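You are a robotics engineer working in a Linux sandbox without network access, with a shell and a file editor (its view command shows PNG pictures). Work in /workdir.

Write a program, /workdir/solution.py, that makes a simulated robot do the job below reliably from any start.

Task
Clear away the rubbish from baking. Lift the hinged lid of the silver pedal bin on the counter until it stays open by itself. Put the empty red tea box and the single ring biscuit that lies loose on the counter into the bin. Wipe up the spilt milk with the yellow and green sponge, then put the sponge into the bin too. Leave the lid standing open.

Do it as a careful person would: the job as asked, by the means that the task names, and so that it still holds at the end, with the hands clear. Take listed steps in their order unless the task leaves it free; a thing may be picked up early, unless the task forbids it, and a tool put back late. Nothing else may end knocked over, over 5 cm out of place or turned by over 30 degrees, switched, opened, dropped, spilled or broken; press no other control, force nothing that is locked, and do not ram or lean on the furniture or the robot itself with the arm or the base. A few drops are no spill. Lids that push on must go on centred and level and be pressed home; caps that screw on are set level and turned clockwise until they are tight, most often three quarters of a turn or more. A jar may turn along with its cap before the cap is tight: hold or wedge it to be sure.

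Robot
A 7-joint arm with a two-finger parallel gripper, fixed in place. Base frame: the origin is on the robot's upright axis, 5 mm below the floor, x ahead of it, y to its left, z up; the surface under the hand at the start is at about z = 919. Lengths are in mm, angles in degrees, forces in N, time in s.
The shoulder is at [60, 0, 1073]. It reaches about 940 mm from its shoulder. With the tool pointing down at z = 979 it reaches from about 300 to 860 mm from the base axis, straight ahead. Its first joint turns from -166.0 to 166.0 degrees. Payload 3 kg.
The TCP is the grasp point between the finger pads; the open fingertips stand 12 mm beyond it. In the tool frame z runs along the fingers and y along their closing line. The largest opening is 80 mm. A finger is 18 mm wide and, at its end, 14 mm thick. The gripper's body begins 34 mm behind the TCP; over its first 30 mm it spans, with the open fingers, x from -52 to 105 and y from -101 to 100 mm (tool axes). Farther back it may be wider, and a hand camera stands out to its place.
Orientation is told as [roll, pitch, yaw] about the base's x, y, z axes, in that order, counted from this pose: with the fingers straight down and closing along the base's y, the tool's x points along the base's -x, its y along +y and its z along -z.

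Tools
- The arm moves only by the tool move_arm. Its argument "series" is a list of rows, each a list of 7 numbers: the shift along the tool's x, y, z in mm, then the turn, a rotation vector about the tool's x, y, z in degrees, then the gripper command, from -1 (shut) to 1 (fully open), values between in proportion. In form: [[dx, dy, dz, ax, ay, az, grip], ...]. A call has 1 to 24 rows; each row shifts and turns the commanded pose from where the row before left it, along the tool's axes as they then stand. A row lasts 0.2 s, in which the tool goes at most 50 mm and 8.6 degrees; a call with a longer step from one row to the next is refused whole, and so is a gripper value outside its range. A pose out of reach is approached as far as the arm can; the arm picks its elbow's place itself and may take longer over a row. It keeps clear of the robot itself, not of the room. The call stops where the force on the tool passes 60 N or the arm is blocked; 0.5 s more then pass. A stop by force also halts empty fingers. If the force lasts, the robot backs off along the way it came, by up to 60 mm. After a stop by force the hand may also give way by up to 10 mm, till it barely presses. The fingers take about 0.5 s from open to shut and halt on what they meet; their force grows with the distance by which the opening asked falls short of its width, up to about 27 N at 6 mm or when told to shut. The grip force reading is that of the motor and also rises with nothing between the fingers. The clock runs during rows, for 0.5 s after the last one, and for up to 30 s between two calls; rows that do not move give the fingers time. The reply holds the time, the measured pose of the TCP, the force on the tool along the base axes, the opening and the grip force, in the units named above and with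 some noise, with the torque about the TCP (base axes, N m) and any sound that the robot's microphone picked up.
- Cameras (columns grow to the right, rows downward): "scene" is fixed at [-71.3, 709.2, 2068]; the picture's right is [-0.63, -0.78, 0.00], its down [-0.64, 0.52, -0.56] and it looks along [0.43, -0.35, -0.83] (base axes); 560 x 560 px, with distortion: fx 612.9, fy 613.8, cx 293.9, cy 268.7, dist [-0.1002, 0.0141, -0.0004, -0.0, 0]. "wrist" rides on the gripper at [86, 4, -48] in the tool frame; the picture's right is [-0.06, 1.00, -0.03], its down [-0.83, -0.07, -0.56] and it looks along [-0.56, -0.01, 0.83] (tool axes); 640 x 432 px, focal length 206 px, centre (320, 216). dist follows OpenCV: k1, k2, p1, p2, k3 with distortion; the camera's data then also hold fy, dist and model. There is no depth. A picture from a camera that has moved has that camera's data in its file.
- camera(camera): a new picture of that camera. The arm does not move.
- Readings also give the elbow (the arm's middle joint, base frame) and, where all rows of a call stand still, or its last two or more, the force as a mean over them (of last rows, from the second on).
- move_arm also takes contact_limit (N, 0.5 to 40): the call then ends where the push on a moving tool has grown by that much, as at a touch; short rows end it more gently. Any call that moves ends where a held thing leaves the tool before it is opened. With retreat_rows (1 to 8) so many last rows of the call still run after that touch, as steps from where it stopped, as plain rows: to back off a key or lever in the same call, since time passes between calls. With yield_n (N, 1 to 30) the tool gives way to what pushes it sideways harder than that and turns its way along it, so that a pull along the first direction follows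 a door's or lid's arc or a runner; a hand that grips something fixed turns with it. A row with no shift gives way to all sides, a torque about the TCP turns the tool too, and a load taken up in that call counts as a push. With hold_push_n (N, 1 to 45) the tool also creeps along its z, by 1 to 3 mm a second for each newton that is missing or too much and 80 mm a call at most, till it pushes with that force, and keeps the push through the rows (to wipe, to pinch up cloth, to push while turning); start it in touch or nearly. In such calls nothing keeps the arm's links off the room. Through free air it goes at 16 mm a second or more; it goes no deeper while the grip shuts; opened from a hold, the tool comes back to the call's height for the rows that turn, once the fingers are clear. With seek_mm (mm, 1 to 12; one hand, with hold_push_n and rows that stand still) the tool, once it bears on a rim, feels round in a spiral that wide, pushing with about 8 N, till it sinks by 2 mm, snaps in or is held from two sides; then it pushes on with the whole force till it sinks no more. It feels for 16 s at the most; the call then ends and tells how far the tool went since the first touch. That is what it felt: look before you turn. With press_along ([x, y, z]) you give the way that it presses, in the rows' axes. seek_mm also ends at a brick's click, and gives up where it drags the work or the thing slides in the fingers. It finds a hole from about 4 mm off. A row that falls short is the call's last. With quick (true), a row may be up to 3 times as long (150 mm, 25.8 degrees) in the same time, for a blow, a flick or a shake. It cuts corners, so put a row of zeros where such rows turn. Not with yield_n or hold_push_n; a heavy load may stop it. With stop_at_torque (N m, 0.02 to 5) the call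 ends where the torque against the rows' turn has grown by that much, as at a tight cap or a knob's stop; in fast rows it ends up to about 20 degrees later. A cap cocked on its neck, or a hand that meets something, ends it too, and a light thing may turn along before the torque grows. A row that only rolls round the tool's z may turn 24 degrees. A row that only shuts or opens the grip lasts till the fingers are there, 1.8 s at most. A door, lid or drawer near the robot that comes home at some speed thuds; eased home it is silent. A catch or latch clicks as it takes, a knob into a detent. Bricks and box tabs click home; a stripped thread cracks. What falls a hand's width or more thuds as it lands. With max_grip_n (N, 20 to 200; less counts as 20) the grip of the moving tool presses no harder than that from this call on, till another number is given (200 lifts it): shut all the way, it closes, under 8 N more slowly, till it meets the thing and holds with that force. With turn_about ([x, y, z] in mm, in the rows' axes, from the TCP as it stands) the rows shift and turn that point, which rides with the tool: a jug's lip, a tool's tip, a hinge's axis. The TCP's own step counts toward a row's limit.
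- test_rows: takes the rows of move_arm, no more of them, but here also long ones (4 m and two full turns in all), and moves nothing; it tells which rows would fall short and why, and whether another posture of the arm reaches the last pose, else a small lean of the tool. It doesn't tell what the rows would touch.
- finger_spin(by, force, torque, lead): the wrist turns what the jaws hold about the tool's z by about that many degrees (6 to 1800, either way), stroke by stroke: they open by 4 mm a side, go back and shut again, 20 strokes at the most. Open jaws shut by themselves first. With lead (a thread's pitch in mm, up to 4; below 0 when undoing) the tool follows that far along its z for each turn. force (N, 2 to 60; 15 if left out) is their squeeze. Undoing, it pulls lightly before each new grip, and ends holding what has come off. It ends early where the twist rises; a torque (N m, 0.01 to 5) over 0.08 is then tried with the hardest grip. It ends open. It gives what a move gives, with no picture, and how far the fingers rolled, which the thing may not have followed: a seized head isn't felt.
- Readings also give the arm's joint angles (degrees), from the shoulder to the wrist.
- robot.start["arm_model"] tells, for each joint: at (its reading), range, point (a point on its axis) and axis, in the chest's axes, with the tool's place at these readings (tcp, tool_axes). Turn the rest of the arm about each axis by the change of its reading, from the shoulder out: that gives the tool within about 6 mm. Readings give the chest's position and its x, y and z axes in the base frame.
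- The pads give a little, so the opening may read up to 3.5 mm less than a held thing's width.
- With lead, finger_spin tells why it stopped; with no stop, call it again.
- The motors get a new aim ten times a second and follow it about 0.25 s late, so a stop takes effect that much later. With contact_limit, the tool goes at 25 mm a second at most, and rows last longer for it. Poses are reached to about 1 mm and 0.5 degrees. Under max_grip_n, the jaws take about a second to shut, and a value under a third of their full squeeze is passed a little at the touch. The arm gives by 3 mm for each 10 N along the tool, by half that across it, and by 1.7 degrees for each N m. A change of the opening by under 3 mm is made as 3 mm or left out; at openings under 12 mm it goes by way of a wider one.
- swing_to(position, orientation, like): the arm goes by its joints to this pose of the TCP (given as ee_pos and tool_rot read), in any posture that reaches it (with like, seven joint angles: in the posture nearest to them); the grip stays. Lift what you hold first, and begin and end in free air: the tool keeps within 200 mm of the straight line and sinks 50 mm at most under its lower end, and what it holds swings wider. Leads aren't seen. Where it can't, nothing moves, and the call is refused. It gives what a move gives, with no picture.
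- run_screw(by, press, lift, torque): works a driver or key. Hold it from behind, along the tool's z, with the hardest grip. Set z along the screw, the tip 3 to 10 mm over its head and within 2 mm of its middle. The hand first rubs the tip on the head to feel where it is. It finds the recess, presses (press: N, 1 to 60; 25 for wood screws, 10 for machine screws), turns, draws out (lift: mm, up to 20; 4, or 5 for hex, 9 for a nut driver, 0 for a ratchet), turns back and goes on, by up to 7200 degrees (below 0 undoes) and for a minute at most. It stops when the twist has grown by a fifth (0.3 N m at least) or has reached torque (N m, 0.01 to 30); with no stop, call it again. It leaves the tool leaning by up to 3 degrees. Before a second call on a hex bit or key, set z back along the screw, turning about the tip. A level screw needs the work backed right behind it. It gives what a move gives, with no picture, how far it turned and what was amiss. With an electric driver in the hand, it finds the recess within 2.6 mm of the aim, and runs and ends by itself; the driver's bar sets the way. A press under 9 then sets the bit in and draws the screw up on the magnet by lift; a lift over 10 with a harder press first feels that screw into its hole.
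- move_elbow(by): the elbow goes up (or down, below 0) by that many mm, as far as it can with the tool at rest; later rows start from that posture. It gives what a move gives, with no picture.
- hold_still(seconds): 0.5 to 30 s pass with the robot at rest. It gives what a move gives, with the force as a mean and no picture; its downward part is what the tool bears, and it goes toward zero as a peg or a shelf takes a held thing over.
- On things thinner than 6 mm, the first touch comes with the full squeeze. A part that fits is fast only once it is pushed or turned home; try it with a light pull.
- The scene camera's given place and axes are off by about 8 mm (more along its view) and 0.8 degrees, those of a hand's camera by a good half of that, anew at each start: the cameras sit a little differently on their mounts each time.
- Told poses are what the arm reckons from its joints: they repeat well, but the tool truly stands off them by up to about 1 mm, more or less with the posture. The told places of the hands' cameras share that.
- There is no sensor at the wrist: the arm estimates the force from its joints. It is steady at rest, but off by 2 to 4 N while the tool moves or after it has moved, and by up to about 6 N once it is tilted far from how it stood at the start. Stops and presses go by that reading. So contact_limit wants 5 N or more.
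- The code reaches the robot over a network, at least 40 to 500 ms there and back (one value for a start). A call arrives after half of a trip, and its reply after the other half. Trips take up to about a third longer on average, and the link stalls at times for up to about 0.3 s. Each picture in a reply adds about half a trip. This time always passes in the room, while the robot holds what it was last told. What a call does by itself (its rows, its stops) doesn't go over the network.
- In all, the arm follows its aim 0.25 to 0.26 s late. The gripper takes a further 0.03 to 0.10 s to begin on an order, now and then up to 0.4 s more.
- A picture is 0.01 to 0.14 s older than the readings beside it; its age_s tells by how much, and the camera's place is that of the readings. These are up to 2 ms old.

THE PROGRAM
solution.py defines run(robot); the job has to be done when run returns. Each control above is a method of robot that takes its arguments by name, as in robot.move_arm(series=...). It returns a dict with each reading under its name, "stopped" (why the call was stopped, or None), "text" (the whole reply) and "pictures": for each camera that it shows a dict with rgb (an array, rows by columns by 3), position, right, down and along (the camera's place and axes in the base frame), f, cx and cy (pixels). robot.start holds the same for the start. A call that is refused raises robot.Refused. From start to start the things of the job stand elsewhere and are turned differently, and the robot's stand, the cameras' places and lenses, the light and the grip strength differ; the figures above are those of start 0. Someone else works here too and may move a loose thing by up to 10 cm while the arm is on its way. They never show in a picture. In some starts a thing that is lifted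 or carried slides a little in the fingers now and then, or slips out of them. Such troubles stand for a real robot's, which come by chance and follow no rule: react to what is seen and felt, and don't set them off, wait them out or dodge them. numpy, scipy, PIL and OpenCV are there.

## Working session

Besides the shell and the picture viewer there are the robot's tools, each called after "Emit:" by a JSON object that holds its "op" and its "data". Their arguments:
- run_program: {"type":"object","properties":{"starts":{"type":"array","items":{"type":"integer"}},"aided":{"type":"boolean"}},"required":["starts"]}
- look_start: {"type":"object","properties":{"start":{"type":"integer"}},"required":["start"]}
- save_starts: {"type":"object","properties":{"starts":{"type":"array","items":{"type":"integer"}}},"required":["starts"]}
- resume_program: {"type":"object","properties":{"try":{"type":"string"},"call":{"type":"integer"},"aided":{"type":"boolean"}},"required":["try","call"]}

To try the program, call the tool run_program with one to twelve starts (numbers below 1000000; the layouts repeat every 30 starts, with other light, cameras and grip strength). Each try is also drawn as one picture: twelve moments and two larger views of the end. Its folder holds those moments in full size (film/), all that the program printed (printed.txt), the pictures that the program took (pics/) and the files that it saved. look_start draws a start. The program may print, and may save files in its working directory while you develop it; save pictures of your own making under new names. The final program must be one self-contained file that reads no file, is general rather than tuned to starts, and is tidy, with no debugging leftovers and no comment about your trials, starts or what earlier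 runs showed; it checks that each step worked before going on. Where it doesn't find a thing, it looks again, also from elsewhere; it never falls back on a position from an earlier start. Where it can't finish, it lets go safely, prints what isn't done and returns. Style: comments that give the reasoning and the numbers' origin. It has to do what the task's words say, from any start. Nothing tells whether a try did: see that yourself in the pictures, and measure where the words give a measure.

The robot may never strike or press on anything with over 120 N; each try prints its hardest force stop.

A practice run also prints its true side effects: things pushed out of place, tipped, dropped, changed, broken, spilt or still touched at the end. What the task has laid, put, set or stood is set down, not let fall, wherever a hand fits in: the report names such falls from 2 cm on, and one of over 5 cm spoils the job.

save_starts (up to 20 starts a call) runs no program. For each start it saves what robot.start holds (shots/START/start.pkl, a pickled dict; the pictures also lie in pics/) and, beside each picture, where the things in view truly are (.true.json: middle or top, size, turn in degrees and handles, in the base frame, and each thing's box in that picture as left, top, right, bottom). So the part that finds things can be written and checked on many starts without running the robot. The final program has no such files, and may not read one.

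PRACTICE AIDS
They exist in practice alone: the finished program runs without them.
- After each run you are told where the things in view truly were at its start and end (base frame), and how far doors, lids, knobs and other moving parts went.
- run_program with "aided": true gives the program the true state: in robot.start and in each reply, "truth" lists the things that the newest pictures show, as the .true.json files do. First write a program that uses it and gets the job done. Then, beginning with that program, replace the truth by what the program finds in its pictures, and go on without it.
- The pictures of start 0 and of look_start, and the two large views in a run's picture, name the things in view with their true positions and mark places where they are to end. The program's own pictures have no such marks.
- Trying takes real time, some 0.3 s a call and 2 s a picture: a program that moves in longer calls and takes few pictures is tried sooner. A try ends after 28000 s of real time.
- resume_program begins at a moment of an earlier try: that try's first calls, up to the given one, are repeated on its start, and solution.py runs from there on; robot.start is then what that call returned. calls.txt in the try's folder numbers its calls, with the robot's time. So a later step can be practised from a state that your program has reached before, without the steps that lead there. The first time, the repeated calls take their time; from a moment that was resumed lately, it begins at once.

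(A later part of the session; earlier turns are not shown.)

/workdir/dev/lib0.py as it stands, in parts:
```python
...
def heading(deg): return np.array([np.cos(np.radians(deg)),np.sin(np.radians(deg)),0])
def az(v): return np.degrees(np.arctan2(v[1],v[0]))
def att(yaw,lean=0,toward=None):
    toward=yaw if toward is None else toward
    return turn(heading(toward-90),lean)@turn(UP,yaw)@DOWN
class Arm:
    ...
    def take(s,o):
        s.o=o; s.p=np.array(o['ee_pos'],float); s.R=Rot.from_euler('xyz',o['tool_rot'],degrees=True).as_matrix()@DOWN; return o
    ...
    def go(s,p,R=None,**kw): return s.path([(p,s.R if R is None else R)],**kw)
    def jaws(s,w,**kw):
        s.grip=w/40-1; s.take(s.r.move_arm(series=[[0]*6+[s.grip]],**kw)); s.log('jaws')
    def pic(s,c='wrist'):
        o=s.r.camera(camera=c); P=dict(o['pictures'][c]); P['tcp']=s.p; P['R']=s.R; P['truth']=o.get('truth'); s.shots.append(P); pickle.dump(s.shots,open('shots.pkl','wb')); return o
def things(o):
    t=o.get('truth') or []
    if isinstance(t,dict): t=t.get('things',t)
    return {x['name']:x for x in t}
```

```bash
cd /workdir; python3 - <<'E'
import pickle,numpy as np
from scipy.spatial.transform import Rotation as Rot
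A=[]
for s in range(40):
    st=pickle.load(open(f'shots/{s}/start.pkl','rb'));P=st['pictures']['wrist'];R=Rot.from_euler('xyz',st['tool_rot'],degrees=True).as_matrix()@np.diag([-1,1,-1.])
    A.append([*R.T@(np.array(P['position'])-st['ee_pos']),*R.T@P['along'],P['f'],P['cx'],P['cy'],'dist' in P,*st['ee_pos']])
A=np.array(A,float);np.set_printoptions(suppress=True,precision=2,linewidth=200);print(A.min(0));print(A.mean(0));print(A.std(0));print(A.max(0))
E
cat dev/lib0.py > solution.py; cat >> solution.py <<'E'
def run(robot):
    a=Arm(robot); c=np.array([335,554,1282.]); fa=63.4; f=heading(fa); z0=919
    a.log=lambda tag='':None
    def st(tag): print(tag,a.o['ee_pos'],a.o['tool_rot'],a.o['wrist_force'],a.o['gripper_width'],a.o['joint angles'],[l for l in a.o['text'].split('\n')[9:] if not l.startswith(('chest','joints all'))])
    g=heading(119-180); b=np.array([819,157,z0]); y=np.cross(UP,g)
    p=b+g*50+UP*61; R=att(az(g)+180,30,az(-g)) 
    a.go([600,100,1300],att(90)); a.go(p+UP*100,R); a.go(p,R,step=20); a.jaws(0,max_grip_n=20); st('box'); a.pic()
    a.go(p+UP*100); q=np.array([640,40,z0+115.]); R1=att(100,30); a.go(q+UP*60,R1); st('a')
    a.go(q+UP*60,att(100,-60)); st('b'); a.pic(); a.go(q+UP*10); a.go(q-UP*8,contact_limit=5,step=2); st('down'); print(things(a.pic()).get('tea box')); a.pic('scene')
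    a.jaws(80); a.go(a.p+UP*6,att(100,0)); a.go(a.p+heading(100)*-23+UP*0); a.pic(); a.jaws(0); st('regrip'); print(things(a.pic()).get('tea box'))
    a.go([520,100,1420],att(40,20)); a.go(c-f*200+UP*140,att(fa,30)); a.take(robot.move_elbow(by=100)); st('elbow'); a.pic(); a.go(c-f*70+UP*130,att(fa,25)); a.go(c+UP*10,att(fa)); st('over'); a.pic()
    a.go([c[0],c[1],1122],att(fa),step=15); st('in'); a.pic(); a.jaws(80); st('open'); print(things(a.pic()).get('tea box')); a.go([c[0],c[1],1300]); a.pic()
    o=robot.swing_to(position=a.o['ee_pos'],orientation=a.o['tool_rot'],like=[63,10,0,80,0,90,0]); a.take(o); st('swing')
E
```

```text
[  82.82   -6.3   -51.2    -0.63   -0.07    0.77  183.5   320.    216.      0.    449.   -142.1  1305.4 ]
[  88.34   -0.94  -48.6    -0.56   -0.01    0.82  211.37  320.    216.      0.    562.85    3.92 1306.15]
[ 3.05  3.53  1.86  0.04  0.04  0.03 13.1   0.    0.    0.   26.62 65.31  0.35]
[  94.4     5.3   -44.75   -0.49    0.07    0.87  230.5   320.    216.      0.    573.5   126.4  1307.  ]
```

Emit:
{"op": "resume_program", "data": {"try": "005_start0", "call": 7, "aided": true}}

```text
start 0: the program ran to its end; ended at 63 s after 33 calls; force stops 0; side effects: sponge was laid on the spill, not wiped over it; picture: runs/009_start0/film.png
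truly, at the start (base frame, mm): pedal bin lid middle [335.0, 554.0, 1282.0], turned to -0.0 degrees (shut 0.0, open 94.0); ring biscuit middle [559.0, 159.0, 926.0], turned 114.0 degrees; pedal bin middle [335.0, 554.0, 1092.0], turned -27.0 degrees; tea box middle [819.0, 157.0, 957.0], turned 119.0 degrees; sponge middle [512.0, -10.0, 936.0]
truly, at the end (base frame, mm): pedal bin lid middle [398.0, 679.0, 1394.0], turned to 90.1 degrees (shut 0.0, open 94.0); ring biscuit middle [559.0, 159.0, 926.0], turned 114.0 degrees; pedal bin middle [335.0, 554.0, 1092.0], turned -27.0 degrees; tea box middle [819.0, 157.0, 957.0], turned 119.0 degrees; sponge middle [512.0, -10.0, 936.0]; pedal middle [268.0, 420.0, 958.0], turned to -0.0 degrees (shut 0.0, open 6.0)
truly, parts that move: pedal bin lid turns from 0 (shut) to 94 (open) degrees: -0 at the start, -0 to 90.1 on the way, 90.1 at the end; pedal turns from 0 (shut) to 6 (open) degrees: -0 at the start, -0 to -0 on the way, -0 at the end
box [790.7, 109.2, 1107.3] [1.1, -23.8, 112.2] [1.1, -1.1, 0.2] 0.0 [-1.3, 58.6, 12.4, 23.3, 12.4, 106.4, -103.7] ['elbow: [372.2, 9.9, 1169.1]']
a [640.4, 39.4, 1094.4] [-0.3, -30.1, 100.2] [0.7, 0.8, -0.2] 0.0 [-21.6, 9.4, 17.8, 105.1, 27.3, 75.2, -113.2] []
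b [640.4, 40.0, 1092.9] [0.4, 60.2, 100.2] [-1.0, 0.5, 1.7] 0.0 [1.6, 12.2, 20.8, 109.7, -62.2, 86.2, -56.4] []
down [640.2, 39.7, 1025.8] [0.4, 60.1, 100.2] [-0.9, 0.6, 2.0] 0.0 [2.1, 17.3, 19.8, 112.2, -64.5, 83.0, -49.8] []
{'name': 'tea box', 'centre': [819.0, 157.0, 957.0], 'size': [130.0, 61.0, 76.0], 'yaw': 119.0, 'tilt': 0, 'foot_top_z': [919.0, 995.0]}
regrip [643.8, 17.0, 1031.7] [-0.2, 0.2, 100.0] [-0.3, 1.3, 0.5] 0.0 [-18.0, 8.7, 20.5, 114.1, -3.8, 57.5, -95.7] ['elbow: [186.8, -10.8, 1374.2]']
{'name': 'tea box', 'centre': [819.0, 157.0, 957.0], 'size': [130.0, 61.0, 76.0], 'yaw': 119.0, 'tilt': 0, 'foot_top_z': [919.0, 995.0]}
elbow [245.0, 374.2, 1421.1] [0.0, -30.1, 63.6] [-1.0, 0.2, -0.4] 0.0 [55.4, -35.1, 4.9, 110.2, 4.7, 74.7, -3.5] ['out of reach, approached as far as the arm can: row 1']
over [335.0, 553.8, 1292.3] [-0.3, 0.0, 63.2] [0.3, 0.8, -0.1] 0.0 [55.1, 15.9, 11.2, 65.0, -3.4, 99.5, 2.2] []
in [334.3, 554.7, 1122.8] [0.2, -0.1, 63.2] [-0.8, 0.1, -0.3] 0.0 [52.8, 10.9, 11.8, 97.1, -2.2, 72.1, 1.9] []
open [334.3, 554.8, 1122.8] [0.2, -0.1, 63.7] [-0.7, -0.2, -0.8] 80.0 [52.8, 10.9, 11.9, 97.1, -2.2, 72.1, 1.5] ['elbow: [131.1, 121.0, 1368.0]']
{'name': 'tea box', 'centre': [819.0, 157.0, 957.0], 'size': [130.0, 61.0, 76.0], 'yaw': 119.0, 'tilt': 0, 'foot_top_z': [919.0, 995.0]}
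swing [335.7, 553.1, 1299.8] [0.2, -0.1, 63.7] [0.2, 1.4, 0.1] 80.0 [59.3, 16.4, 5.5, 62.7, -1.4, 100.9, 0.7] []
```

```bash
cd /workdir; mkdir -p src; cat > src/10_base.py <<'E'
import itertools

import cv2
import numpy as np
from scipy import ndimage
from scipy.optimize import least_squares
from scipy.spatial.transform import Rotation

UP = np.array([0.0, 0.0, 1.0])
FLAT = np.array([1.0, 1.0, 0.0])
DOWN = np.diag([-1.0, 1.0, -1.0])   # the tool's axes at orientation [0, 0, 0]

# The robot, from its description.
NOMINAL_COUNTER = 919.0   # only a first guess: the height is measured
OPEN = 80.0               # widest opening
TIP = 12.0                # fingertips beyond the TCP

# The bin, measured in pictures; heights are above the counter.
BIN_RADIUS = 126.0        # over the dark ring at the rim
BIN_INSIDE = 119.0
BIN_RIM = 346.0
BIN_FLOOR = 24.0
HINGE_HEIGHT = 349.0
LID_TOP = 378.0


class Trouble(Exception):
    """A step did not work; the message tells what was seen or felt."""


# ----------------------------------------------------------------- geometry

def unit(v):
    v = np.asarray(v, float)
    return v / np.maximum(np.linalg.norm(v, axis=-1, keepdims=True), 1e-9)


def dot(a, b):
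    return np.sum(a * b, axis=-1)


def flat_distance(a, b):
    return np.linalg.norm(np.asarray(a)[..., :2] - np.asarray(b)[..., :2], axis=-1)


def heading(degrees):
    a = np.radians(degrees)
    return np.stack([np.cos(a), np.sin(a), np.zeros_like(a)], axis=-1)


def bearing(v):
    return np.degrees(np.arctan2(v[..., 1], v[..., 0]))


def turn(axis, degrees):
    return Rotation.from_rotvec(unit(axis) * degrees, degrees=True).as_matrix()


def turn_between(a, b):
    """Rotation vector, in degrees about the axes of a, that takes a to b."""
    return Rotation.from_matrix(np.swapaxes(a, -1, -2) @ b).as_rotvec(degrees=True)


def angle_about(axis, a, b):
    return np.degrees(np.arctan2(dot(axis, np.cross(a, b)), dot(a, b)))


def attitude(yaw, lean=0.0, toward=None):
    """Tool axes: fingers down at this yaw, their tips then swung toward a bearing."""
    toward = yaw if toward is None else toward
    return turn(heading(toward - 90.0), lean) @ turn(UP, yaw) @ DOWN


def lattice(*axes):
    return np.array(list(itertools.product(*axes)), float)


E
cat > src/20_arm.py <<'E'
# ------------------------------------------------------------------ the arm

class Body:
    """Reach and shape of the arm with its elbow on top, for many poses at once.

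    The controller keeps the arm off itself but not off the room, so every way
    is first tried on this model.
    """

    def __init__(self, start):
        model = start["arm_model"]
        point, axis = np.array(model["point"]), np.array(model["axis"])
        self.shoulder = point[1] + start["chest position"]
        upper, fore = point[3] - point[1], point[4] - point[3]
        self.upper, self.fore = np.linalg.norm(upper), np.linalg.norm(fore)
        # Both links are cranked: they stand at an angle to their own axes.
        self.upper_crank = angle_about(axis[3], axis[2], upper)
        self.fore_crank = angle_about(axis[3], fore, axis[4])
        hand = np.array(model["tcp"]) - point[5]
        self.hand_length = hand @ axis[6]
        self.hand_offset = np.linalg.norm(hand - self.hand_length * axis[6])
        self.range = np.array(model["range"])
        picture = start["pictures"]["wrist"]
        tcp, axes = pose_of(start)
        self.camera = axes.T @ (picture["position"] - tcp)
        # Balls (x, y, z, radius) in the tool frame: the palm, the flange with
        # its plug, the box on the palm's back, the camera and its stalk.
        self.hand = np.vstack([
            lattice([-8, 8], np.linspace(-89, 89, 9), [-46], [13]),
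            lattice([-12, 12], np.linspace(-86, 86, 7), [-68, -90], [18]),
            lattice([0], [0], [-125, -165, -205, -245], [47]),
            [[0, -62, -122, 27], [-36, 0, -70, 24], [55, 0, -85, 18],
             [*(self.camera + [5, 0, -8]), 17]]])

    def _links(self, azimuth, lift, bend):
        """Elbow, wrist and forearm axis for angles of joints 1, 2 and 4."""
        def along(angle):
            angle = np.radians(angle)[:, None]
            return heading(azimuth) * np.sin(angle) + UP * np.cos(angle)
        elbow = self.shoulder + self.upper * along(lift + self.upper_crank)
        wrist = elbow + self.fore * along(lift + bend - self.fore_crank)
        return elbow, wrist, along(lift + bend)

    def solve(self, places, axes):
        """Joint angles for tool poses, and the reserve (mm or degrees) to their limits."""
        pointing = axes[:, :, 2]
        flange = places - self.hand_length * pointing - self.shoulder
        forearm = unit(flange * FLAT) + UP * np.maximum(dot(pointing, unit(flange * FLAT)), 0)[:, None]
        # The wrist lies beside the tool's axis, on the side that the forearm
        # comes from; each depends on the other, so they are found in turns.
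        for _ in range(10):
            side = unit(forearm - dot(forearm, pointing)[:, None] * pointing)
            wrist = flange - self.hand_offset * side
            span = np.linalg.norm(wrist, axis=1)
            cosine = (span ** 2 - self.upper ** 2 - self.fore ** 2) / (2 * self.upper * self.fore)
            fold = np.arccos(np.clip(cosine, -1, 1))
            rise = np.arctan2(self.fore * np.sin(fold), self.upper + self.fore * np.cos(fold))
            q1 = bearing(wrist)
            q2 = np.degrees(np.arccos(wrist[:, 2] / span) - rise) - self.upper_crank
            q4 = np.degrees(fold) + self.upper_crank + self.fore_crank
            forearm = unit(0.3 * forearm + self._links(q1, q2, q4)[2])
        pitch_axis = unit(np.cross(forearm, pointing))
        q5 = angle_about(forearm, heading(q1 + 90), pitch_axis)
        q6 = angle_about(pitch_axis, forearm, pointing)
        middle = self.range[6].mean()
        q7 = (angle_about(pointing, pitch_axis, axes[:, :, 1]) - middle + 180) % 360 - 180 + middle
        q = np.stack([q1, q2, 0 * q1, q4, q5, q6, q7], axis=1)
        to_stop = np.minimum(q - self.range[:, 0], self.range[:, 1] - q)
        # Joint 4 is judged by the span instead: close to the base the arm
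        # swings its elbow aside, down to a span of 185. A wrist straighter
        # than 12 degrees lets the elbow wander.
        reserve = np.min([np.delete(to_stop, 3, axis=1).min(axis=1) - 8, q6 - 12,
                          self.upper + self.fore - 6 - span, span - 185], axis=0)
        return q, reserve

    def frames(self, q):
        """Tool places and axes, elbows, wrists and axes of joints 5 and 6."""
        def spin(v, axis, degrees):
            return Rotation.from_rotvec(axis * degrees[:, None], degrees=True).apply(v)
        elbow, wrist, forearm = self._links(q[:, 0], q[:, 1], q[:, 3])
        pitch_axis = spin(heading(q[:, 0] + 90), forearm, q[:, 4])
        pointing = spin(forearm, pitch_axis, q[:, 5])
        closing = spin(pitch_axis, pointing, q[:, 6])
        places = wrist + self.hand_offset * np.cross(pointing, pitch_axis) + self.hand_length * pointing
        axes = np.stack([np.cross(closing, pointing), closing, pointing], axis=2)
        return places, axes, elbow, wrist, forearm, pitch_axis

    def balls(self, q):
        """Centres and radii of balls that cover elbow, forearm and hand."""
        places, axes, elbow, wrist, forearm, pitch_axis = self.frames(q)
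        # (back from the wrist, out along joint 6, radius): the forearm passes
        # the wrist on one side and stands out 130 mm there.
        limb = np.array([[0, 0, 53], [0, 40, 54], [0, 82, 54], [50, 10, 50], [50, 70, 52],
                         [100, 10, 50], [100, 60, 52], [160, 35, 58], [220, 10, 60], [290, 0, 60]], float)
        on_limb = (wrist[:, None] - limb[:, :1] * forearm[:, None] + limb[:, 1:2] * pitch_axis[:, None])
        on_hand = places[:, None] + np.einsum("nij,mj->nmi", axes, self.hand[:, :3])
        return (np.concatenate([elbow[:, None], on_limb, on_hand], axis=1),
                np.concatenate([[105], limb[:, 2], self.hand[:, 3]]))


def pose_of(reply):
    axes = Rotation.from_euler("xyz", reply["tool_rot"], degrees=True).as_matrix() @ DOWN
    return np.array(reply["ee_pos"], float), axes


def finger_balls(opening):
    """Balls over both fingers in the tool frame; they thicken toward the palm."""
    return np.array([[0, side * (opening / 2 + out), z, radius] for side in (-1, 1)
                     for out, z, radius in ((7, 2, 11), (12, -18, 14))], float)


def straight(start, goals, step, angle=8.0):
    """Poses along straight lines through the goals, at most step mm and angle apart."""
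    poses = []
    place, axes = start
    for goal, goal_axes in goals:
        rotation = turn_between(axes, goal_axes)
        count = int(max(np.linalg.norm(goal - place) / step, np.linalg.norm(rotation) / angle)) + 1
        for share in np.arange(1, count + 1) / count:
            part = Rotation.from_rotvec(rotation * share, degrees=True).as_matrix()
            poses.append((place + (goal - place) * share, axes @ part))
        place, axes = goal, goal_axes
    return poses


def stacked(poses):
    return np.array([p for p, _ in poses], float), np.array([a for _, a in poses])


class Arm:
    """Moves the robot through absolute poses and keeps its latest readings."""

    def __init__(self, robot):
        self.robot = robot
        self.opening = float(robot.start["gripper_width"])
        self._read(robot.start)
        self.aim = self.pose

    def _read(self, reply):
        self.reply = reply
        self.place, self.axes = self.pose = pose_of(reply)
        self.width = reply["gripper_width"]
        self.force = np.array(reply["wrist_force"], float)

    def _send(self, rows, **options):
        grip = float(np.clip(2 * self.opening / OPEN - 1, -1, 1))
        self._read(self.robot.move_arm(series=[[*map(float, row), grip] for row in rows], **options))

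    def follow(self, goals, step=40.0, **options):
        """Go through the poses at step mm a row. False if stopped or short of them."""
        poses = straight(self.aim, goals, step)
        for first in range(0, len(poses), 24):
            rows = []
            for place, axes in poses[first:first + 24]:
                last_place, last_axes = self.aim
                rows.append([*last_axes.T @ (place - last_place), *turn_between(last_axes, axes)])
                self.aim = place, axes
            self._send(rows, **options)
            # Rows count from the commanded pose, which the robot takes back
            # to where the tool is after a stop or a row out of reach.
            if self.reply["stopped"] or "out of reach" in self.reply["text"]:
                self.aim = self.pose
                return False
            if np.linalg.norm(self.place - self.aim[0]) > 8:
                self.aim = self.pose
                return False
        return True

    def move(self, goals, step=40.0, **options):
        if not self.follow(goals, step, **options):
            raise Trouble(f"the arm did not get there ({self.reply['stopped'] or 'out of reach'})")

    def jaws(self, opening, **options):
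        self.opening = opening
        self._send([[0] * 6], **options)

    def rest(self):
        """A short pause, after which the readings are those of a still arm."""
        self._send([[0] * 6] * 2)

    def raise_elbow(self, height):
        """Bring the elbow back on top, as the model has it; turning lets it drift aside."""
        missing = height - self.reply["elbow"][2]
        if missing > 3:
            self._read(self.robot.move_elbow(by=float(missing)))
            self.aim = self.pose


E
cat src/10_base.py src/20_arm.py > dev/cur.py; cd dev; python3 - <<'E'
from cur import *
import pickle
np.set_printoptions(suppress=True,precision=1,linewidth=200)
st=pickle.load(open('../shots/0/start.pkl','rb'));B=Body(st);print(vars(B).keys(),B.upper,B.fore,B.upper_crank,B.fore_crank,B.hand_length,B.hand_offset,B.camera)
D=[([568.2,72.1,1306],[0,0,0],[7.2,-5.7,.8,90.5,.1,95.3,8]),([640.4, 40.0, 1092.9],[0.4, 60.2, 100.2],[1.6, 12.2, 20.8, 109.7, -62.2, 86.2, -56.4]),([245.0, 374.2, 1421.1],[0.0, -30.1, 63.6],[55.4, -35.1, 4.9, 110.2, 4.7, 74.7, -3.5]),([252.7, 386.8, 1245.4],[-0.3, -60.1, 63.6],[51.7, -48.0, 16.5, 158.2, 38.8, 10.1, -28.2]),([790.7, 109.2, 1107.3],[1.1, -23.8, 112.2],[-1.3, 58.6, 12.4, 23.3, 12.4, 106.4, -103.7]),([329.8, 203.7, 941.2],[0,0,30],[18.5, -25.8, 21.3, 165.1, 13.9, 39.9, -2.7])]
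P,A=stacked([pose_of(dict(ee_pos=p,tool_rot=r)) for p,r,_ in D]);q,res=B.solve(P,A);F=B.frames(q)
for i in range(len(D)):print(q[i],D[i][2],res[i],F[0][i]-P[i],turn_between(F[1][i],A[i]))
E
cd ..; cat src/10_base.py src/20_arm.py > solution.py; cat >> solution.py <<'E'
import pickle,time
def run(robot):
    arm=Arm(robot);B=Body(robot.start);S=[];T={}
    def pic():
        time.sleep(.25);o=robot.camera(camera='wrist');P=dict(o['pictures']['wrist']);P['tcp'],P['R']=arm.pose;P['width']=arm.width;S.append(P)
        T.update({x['name']:x for x in o['truth']})
    arm.move([(arm.place+UP*110,arm.axes)])
    last=bearing(arm.place-B.shoulder)
    for a in range(-60,91,30):
        arm.move([(B.shoulder+heading(x)*430+UP*350,attitude(x,-15)) for x in np.linspace(last,a,5)[1:]]);last=a;pic()
    pickle.dump((robot.start,S,T),open('shots.pkl','wb'))
E
```

```text
dict_keys(['shoulder', 'upper', 'fore', 'upper_crank', 'fore_crank', 'hand_length', 'hand_offset', 'range', 'camera', 'hand']) 326.62141693404 392.7900456987168 14.624686369532627 12.119945071660176 206.98136 87.99414045613818 [ 86.    3.1 -48.8]
[ 8.1 -5.7  0.  90.5 -0.  95.3  8.1] [7.2, -5.7, 0.8, 90.5, 0.1, 95.3, 8] 75.74574842109664 [0. 0. 0.] [0. 0. 0.]
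[ 20.7  11.4   0.  110.  -59.1  83.2 -57.8] [1.6, 12.2, 20.8, 109.7, -62.2, 86.2, -56.4] 71.18013334827326 [-0. -0.  0.] [ 0. -0.  0.]
[ 63.7 -34.9   0.  110.3  -0.1  74.5   0.1] [55.4, -35.1, 4.9, 110.2, 4.7, 74.7, -3.5] 56.085555854281495 [-0. -0. -0.] [-0. -0.  0.]
[ 61.4 -47.3   0.  160.5   9.2   6.8 -10.2] [51.7, -48.0, 16.5, 158.2, 38.8, 10.1, -28.2] -5.18345335517146 [ 23.2 -12.3  -0.7] [-0.6  0.  -0.1]
[   1.8   55.9    0.    27.4   22.7  105.3 -106.2] [-1.3, 58.6, 12.4, 23.3, 12.4, 106.4, -103.7] -5.986945844896695 [0. 0. 0.] [-0. -0.  0.]
[ 37.  -24.4   0.  165.4   0.   39.    7. ] [18.5, -25.8, 21.3, 165.1, 13.9, 39.9, -2.7] 26.97444133031535 [-0. -0. -0.] [-0. -0. -0.]
```

Emit:
{"op": "run_program", "data": {"starts": [0,1,2,3,4,5,6,7,8,9,10,11], "aided": true}}

```text
start 0: the program ran to its end; ended at 18 s after 13 calls; force stops 0; side effects: sponge was laid on the spill, not wiped over it; picture: runs/010_start0/film.png
truly, at the start (base frame, mm): pedal bin lid middle [335.0, 554.0, 1282.0], turned to -0.0 degrees (shut 0.0, open 94.0); ring biscuit middle [559.0, 159.0, 926.0], turned 114.0 degrees; pedal bin middle [335.0, 554.0, 1092.0], turned -27.0 degrees; tea box middle [819.0, 157.0, 957.0], turned 119.0 degrees; sponge middle [512.0, -10.0, 936.0]
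truly, at the end (base frame, mm): pedal bin lid middle [335.0, 554.0, 1282.0], turned to -0.0 degrees (shut 0.0, open 94.0); ring biscuit middle [559.0, 159.0, 926.0], turned 114.0 degrees; pedal bin middle [335.0, 554.0, 1092.0], turned -27.0 degrees; tea box middle [819.0, 157.0, 957.0], turned 119.0 degrees; sponge middle [512.0, -10.0, 936.0]
truly, parts that move: pedal bin lid turns from 0 (shut) to 94 (open) degrees: -0 at the start, -0 to -0 on the way, -0 at the end

start 1: the program ran to its end; ended at 19 s after 13 calls; force stops 0; side effects: sponge was laid on the spill, not wiped over it; picture: runs/010_start1/film.png
truly, at the start (base frame, mm): pedal bin lid middle [617.0, 13.0, 1276.0], turned to -0.0 degrees (shut 0.0, open 94.0); ring biscuit middle [334.0, -279.0, 920.0], turned 102.0 degrees; pedal bin middle [618.0, 13.0, 1085.0], turned -83.0 degrees; tea box middle [466.0, -435.0, 951.0], turned -171.0 degrees; sponge middle [561.0, -288.0, 929.0]; pedal middle [469.0, -5.0, 952.0], turned to -0.0 degrees (shut 0.0, open 6.0); glass mixing bowl middle [769.0, -329.0, 963.0], turned -141.0 degrees
truly, at the end (base frame, mm): pedal bin lid middle [617.0, 13.0, 1276.0], turned to -0.0 degrees (shut 0.0, open 94.0); ring biscuit middle [334.0, -279.0, 920.0], turned 102.0 degrees; pedal bin middle [618.0, 13.0, 1085.0], turned -83.0 degrees; tea box middle [466.0, -435.0, 951.0], turned -171.0 degrees; sponge middle [561.0, -288.0, 929.0]
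truly, parts that move: pedal bin lid turns from 0 (shut) to 94 (open) degrees: -0 at the start, -0 to -0 on the way, -0 at the end; pedal turns from 0 (shut) to 6 (open) degrees: -0 at the start, -0 to -0 on the way, -0 at the end

start 2: the program ran to its end; ended at 20 s after 13 calls; force stops 0; side effects: sponge was laid on the spill, not wiped over it; picture: runs/010_start2/film.png
truly, at the start (base frame, mm): pedal bin lid middle [455.0, 486.0, 1280.0], turned to -0.0 degrees (shut 0.0, open 94.0); ring biscuit middle [542.0, 308.0, 924.0], turned 132.0 degrees; pedal bin middle [455.0, 487.0, 1089.0], turned -52.0 degrees; tea box middle [682.0, 161.0, 958.0], turned 65.0 degrees; sponge middle [436.0, 84.0, 933.0]
truly, at the end (base frame, mm): pedal bin lid middle [455.0, 486.0, 1280.0], turned to -0.0 degrees (shut 0.0, open 94.0); ring biscuit middle [542.0, 308.0, 924.0], turned 132.0 degrees; pedal bin middle [455.0, 487.0, 1089.0], turned -52.0 degrees; tea box middle [682.0, 161.0, 958.0], turned 65.0 degrees; sponge middle [436.0, 84.0, 933.0]
truly, parts that move: pedal bin lid turns from 0 (shut) to 94 (open) degrees: -0 at the start, -0 to -0 on the way, -0 at the end

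start 3: the program ran to its end; ended at 19 s after 13 calls; force stops 0; side effects: sponge was laid on the spill, not wiped over it; picture: runs/010_start3/film.png
truly, at the start (base frame, mm): pedal bin lid middle [335.0, 581.0, 1276.0], turned to -0.0 degrees (shut 0.0, open 94.0); ring biscuit middle [480.0, 306.0, 920.0], turned 139.0 degrees; pedal bin middle [336.0, 582.0, 1085.0], turned -58.0 degrees; tea box middle [584.0, 97.0, 955.0], turned 169.0 degrees; sponge middle [295.0, 151.0, 929.0]
truly, at the end (base frame, mm): pedal bin lid middle [335.0, 581.0, 1276.0], turned to -0.0 degrees (shut 0.0, open 94.0); ring biscuit middle [480.0, 306.0, 920.0], turned 139.0 degrees; pedal bin middle [336.0, 582.0, 1085.0], turned -58.0 degrees; tea box middle [584.0, 97.0, 955.0], turned 169.0 degrees; sponge middle [295.0, 151.0, 929.0]
truly, parts that move: pedal bin lid turns from 0 (shut) to 94 (open) degrees: -0 at the start, -0 to -0 on the way, -0 at the end

start 4: the program ran to its end; ended at 19 s after 13 calls; force stops 0; side effects: sponge was laid on the spill, not wiped over it; picture: runs/010_start4/film.png
truly, at the start (base frame, mm): pedal bin lid middle [432.0, 483.0, 1279.0], turned to -0.0 degrees (shut 0.0, open 94.0); ring biscuit middle [668.0, 246.0, 923.0], turned -39.0 degrees; pedal bin middle [433.0, 484.0, 1089.0], turned -36.0 degrees; tea box middle [776.0, -3.0, 956.0], turned -145.0 degrees; sponge middle [708.0, 91.0, 932.0]
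truly, at the end (base frame, mm): pedal bin lid middle [432.0, 483.0, 1279.0], turned to -0.0 degrees (shut 0.0, open 94.0); ring biscuit middle [668.0, 246.0, 923.0], turned -39.0 degrees; pedal bin middle [433.0, 484.0, 1089.0], turned -36.0 degrees; tea box middle [776.0, -3.0, 956.0], turned -145.0 degrees; sponge middle [708.0, 91.0, 932.0]
truly, parts that move: pedal bin lid turns from 0 (shut) to 94 (open) degrees: -0 at the start, -0 to -0 on the way, -0 at the end

start 5: the program ran to its end; ended at 18 s after 13 calls; force stops 0; side effects: sponge was laid on the spill, not wiped over it; picture: runs/010_start5/film.png
truly, at the start (base frame, mm): pedal bin lid middle [478.0, 478.0, 1279.0], turned to -0.0 degrees (shut 0.0, open 94.0); ring biscuit middle [642.0, 223.0, 922.0], turned 49.0 degrees; pedal bin middle [478.0, 479.0, 1088.0], turned -46.0 degrees; tea box middle [765.0, -115.0, 953.0], turned 39.0 degrees; sponge middle [644.0, 86.0, 932.0]
truly, at the end (base frame, mm): pedal bin lid middle [478.0, 478.0, 1279.0], turned to -0.0 degrees (shut 0.0, open 94.0); ring biscuit middle [642.0, 223.0, 922.0], turned 49.0 degrees; pedal bin middle [478.0, 479.0, 1088.0], turned -46.0 degrees; tea box middle [765.0, -115.0, 953.0], turned 39.0 degrees; sponge middle [644.0, 86.0, 932.0]
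truly, parts that move: pedal bin lid turns from 0 (shut) to 94 (open) degrees: -0 at the start, -0 to -0 on the way, -0 at the end

start 6: the program ran to its end; ended at 19 s after 13 calls; force stops 0; side effects: sponge was laid on the spill, not wiped over it; picture: runs/010_start6/film.png
truly, at the start (base frame, mm): pedal bin lid middle [597.0, 2.0, 1286.0], turned to -0.0 degrees (shut 0.0, open 94.0); ring biscuit middle [581.0, -371.0, 929.0], turned 164.0 degrees; pedal bin middle [598.0, 2.0, 1095.0], turned -87.0 degrees; tea box middle [596.0, -675.0, 960.0], turned 163.0 degrees; sponge middle [401.0, -429.0, 939.0]; pedal middle [449.0, -7.0, 961.0], turned to -0.0 degrees (shut 0.0, open 6.0)
truly, at the end (base frame, mm): pedal bin lid middle [597.0, 2.0, 1286.0], turned to -0.0 degrees (shut 0.0, open 94.0); ring biscuit middle [581.0, -371.0, 929.0], turned 164.0 degrees; pedal bin middle [598.0, 2.0, 1095.0], turned -87.0 degrees; tea box middle [596.0, -675.0, 960.0], turned 163.0 degrees; sponge middle [401.0, -429.0, 939.0]
truly, parts that move: pedal bin lid turns from 0 (shut) to 94 (open) degrees: -0 at the start, -0 to -0 on the way, -0 at the end; pedal turns from 0 (shut) to 6 (open) degrees: -0 at the start, -0 to -0 on the way, -0 at the end

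start 7: the program ran to its end; ended at 17 s after 13 calls; force stops 0; side effects: sponge was laid on the spill, not wiped over it; picture: runs/010_start7/film.png
truly, at the start (base frame, mm): pedal bin lid middle [610.0, 450.0, 1271.0], turned to -0.0 degrees (shut 0.0, open 94.0); ring biscuit middle [637.0, 281.0, 914.0], turned -99.0 degrees; pedal bin middle [611.0, 450.0, 1080.0], turned -76.0 degrees; tea box middle [503.0, -118.0, 947.0], turned -34.0 degrees; sponge middle [403.0, 2.0, 924.0]
truly, at the end (base frame, mm): pedal bin lid middle [610.0, 450.0, 1271.0], turned to -0.0 degrees (shut 0.0, open 94.0); ring biscuit middle [637.0, 281.0, 914.0], turned -99.0 degrees; pedal bin middle [611.0, 450.0, 1080.0], turned -76.0 degrees; tea box middle [503.0, -118.0, 947.0], turned -34.0 degrees; sponge middle [403.0, 2.0, 924.0]
truly, parts that move: pedal bin lid turns from 0 (shut) to 94 (open) degrees: -0 at the start, -0 to -0 on the way, -0 at the end

start 8: the program ran to its end; ended at 18 s after 13 calls; force stops 0; side effects: sponge was laid on the spill, not wiped over it; picture: runs/010_start8/film.png
truly, at the start (base frame, mm): pedal bin lid middle [273.0, 652.0, 1282.0], turned to -0.0 degrees (shut 0.0, open 94.0); ring biscuit middle [426.0, 206.0, 926.0], turned -169.0 degrees; pedal bin middle [274.0, 653.0, 1092.0], turned -36.0 degrees; tea box middle [671.0, 135.0, 957.0], turned -126.0 degrees; sponge middle [194.0, 298.0, 935.0]
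truly, at the end (base frame, mm): pedal bin lid middle [273.0, 652.0, 1282.0], turned to -0.0 degrees (shut 0.0, open 94.0); ring biscuit middle [426.0, 206.0, 926.0], turned -169.0 degrees; pedal bin middle [274.0, 653.0, 1092.0], turned -36.0 degrees; tea box middle [671.0, 135.0, 957.0], turned -126.0 degrees; sponge middle [194.0, 298.0, 935.0]
truly, parts that move: pedal bin lid turns from 0 (shut) to 94 (open) degrees: -0 at the start, -0 to -0 on the way, -0 at the end

start 9: the program ran to its end; ended at 20 s after 13 calls; force stops 0; side effects: sponge was laid on the spill, not wiped over it; picture: runs/010_start9/film.png
truly, at the start (base frame, mm): pedal bin lid middle [413.0, 518.0, 1276.0], turned to -0.0 degrees (shut 0.0, open 94.0); ring biscuit middle [607.0, 305.0, 919.0], turned -68.0 degrees; pedal bin middle [413.0, 519.0, 1085.0], turned -25.0 degrees; tea box middle [697.0, 88.0, 953.0], turned -41.0 degrees; sponge middle [418.0, 166.0, 929.0]
truly, at the end (base frame, mm): pedal bin lid middle [413.0, 518.0, 1276.0], turned to -0.0 degrees (shut 0.0, open 94.0); ring biscuit middle [607.0, 305.0, 919.0], turned -68.0 degrees; pedal bin middle [413.0, 519.0, 1085.0], turned -25.0 degrees; tea box middle [697.0, 88.0, 953.0], turned -41.0 degrees; sponge middle [418.0, 166.0, 929.0]
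truly, parts that move: pedal bin lid turns from 0 (shut) to 94 (open) degrees: -0 at the start, -0 to -0 on the way, -0 at the end

start 10: the program ran to its end; ended at 17 s after 13 calls; force stops 0; side effects: sponge was laid on the spill, not wiped over it; picture: runs/010_start10/film.png
truly, at the start (base frame, mm): pedal bin lid middle [173.0, 674.0, 1273.0], turned to -0.0 degrees (shut 0.0, open 94.0); ring biscuit middle [380.0, 369.0, 917.0], turned -64.0 degrees; pedal bin middle [173.0, 675.0, 1083.0], turned 1.0 degrees; tea box middle [772.0, 450.0, 948.0], turned 65.0 degrees; sponge middle [608.0, 558.0, 926.0]
truly, at the end (base frame, mm): pedal bin lid middle [173.0, 674.0, 1273.0], turned to -0.0 degrees (shut 0.0, open 94.0); ring biscuit middle [380.0, 369.0, 917.0], turned -64.0 degrees; pedal bin middle [173.0, 675.0, 1083.0], turned 1.0 degrees; tea box middle [772.0, 450.0, 948.0], turned 65.0 degrees; sponge middle [608.0, 558.0, 926.0]
truly, parts that move: pedal bin lid turns from 0 (shut) to 94 (open) degrees: -0 at the start, -0 to -0 on the way, -0 at the end

start 11: the program ran to its end; ended at 22 s after 13 calls; force stops 0; side effects: sponge was laid on the spill, not wiped over it; picture: runs/010_start11/film.png
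truly, at the start (base frame, mm): pedal bin lid middle [375.0, 509.0, 1284.0], turned to -0.0 degrees (shut 0.0, open 94.0); ring biscuit middle [291.0, 298.0, 927.0], turned -10.0 degrees; pedal bin middle [375.0, 510.0, 1093.0], turned -35.0 degrees; tea box middle [706.0, -11.0, 960.0], turned -20.0 degrees; sponge middle [566.0, 274.0, 937.0]
truly, at the end (base frame, mm): pedal bin lid middle [375.0, 509.0, 1284.0], turned to -0.0 degrees (shut 0.0, open 94.0); ring biscuit middle [291.0, 298.0, 927.0], turned -10.0 degrees; pedal bin middle [375.0, 510.0, 1093.0], turned -35.0 degrees; tea box middle [706.0, -11.0, 960.0], turned -20.0 degrees; sponge middle [566.0, 274.0, 937.0]
truly, parts that move: pedal bin lid turns from 0 (shut) to 94 (open) degrees: -0 at the start, -0 to -0 on the way, -0 at the end
```

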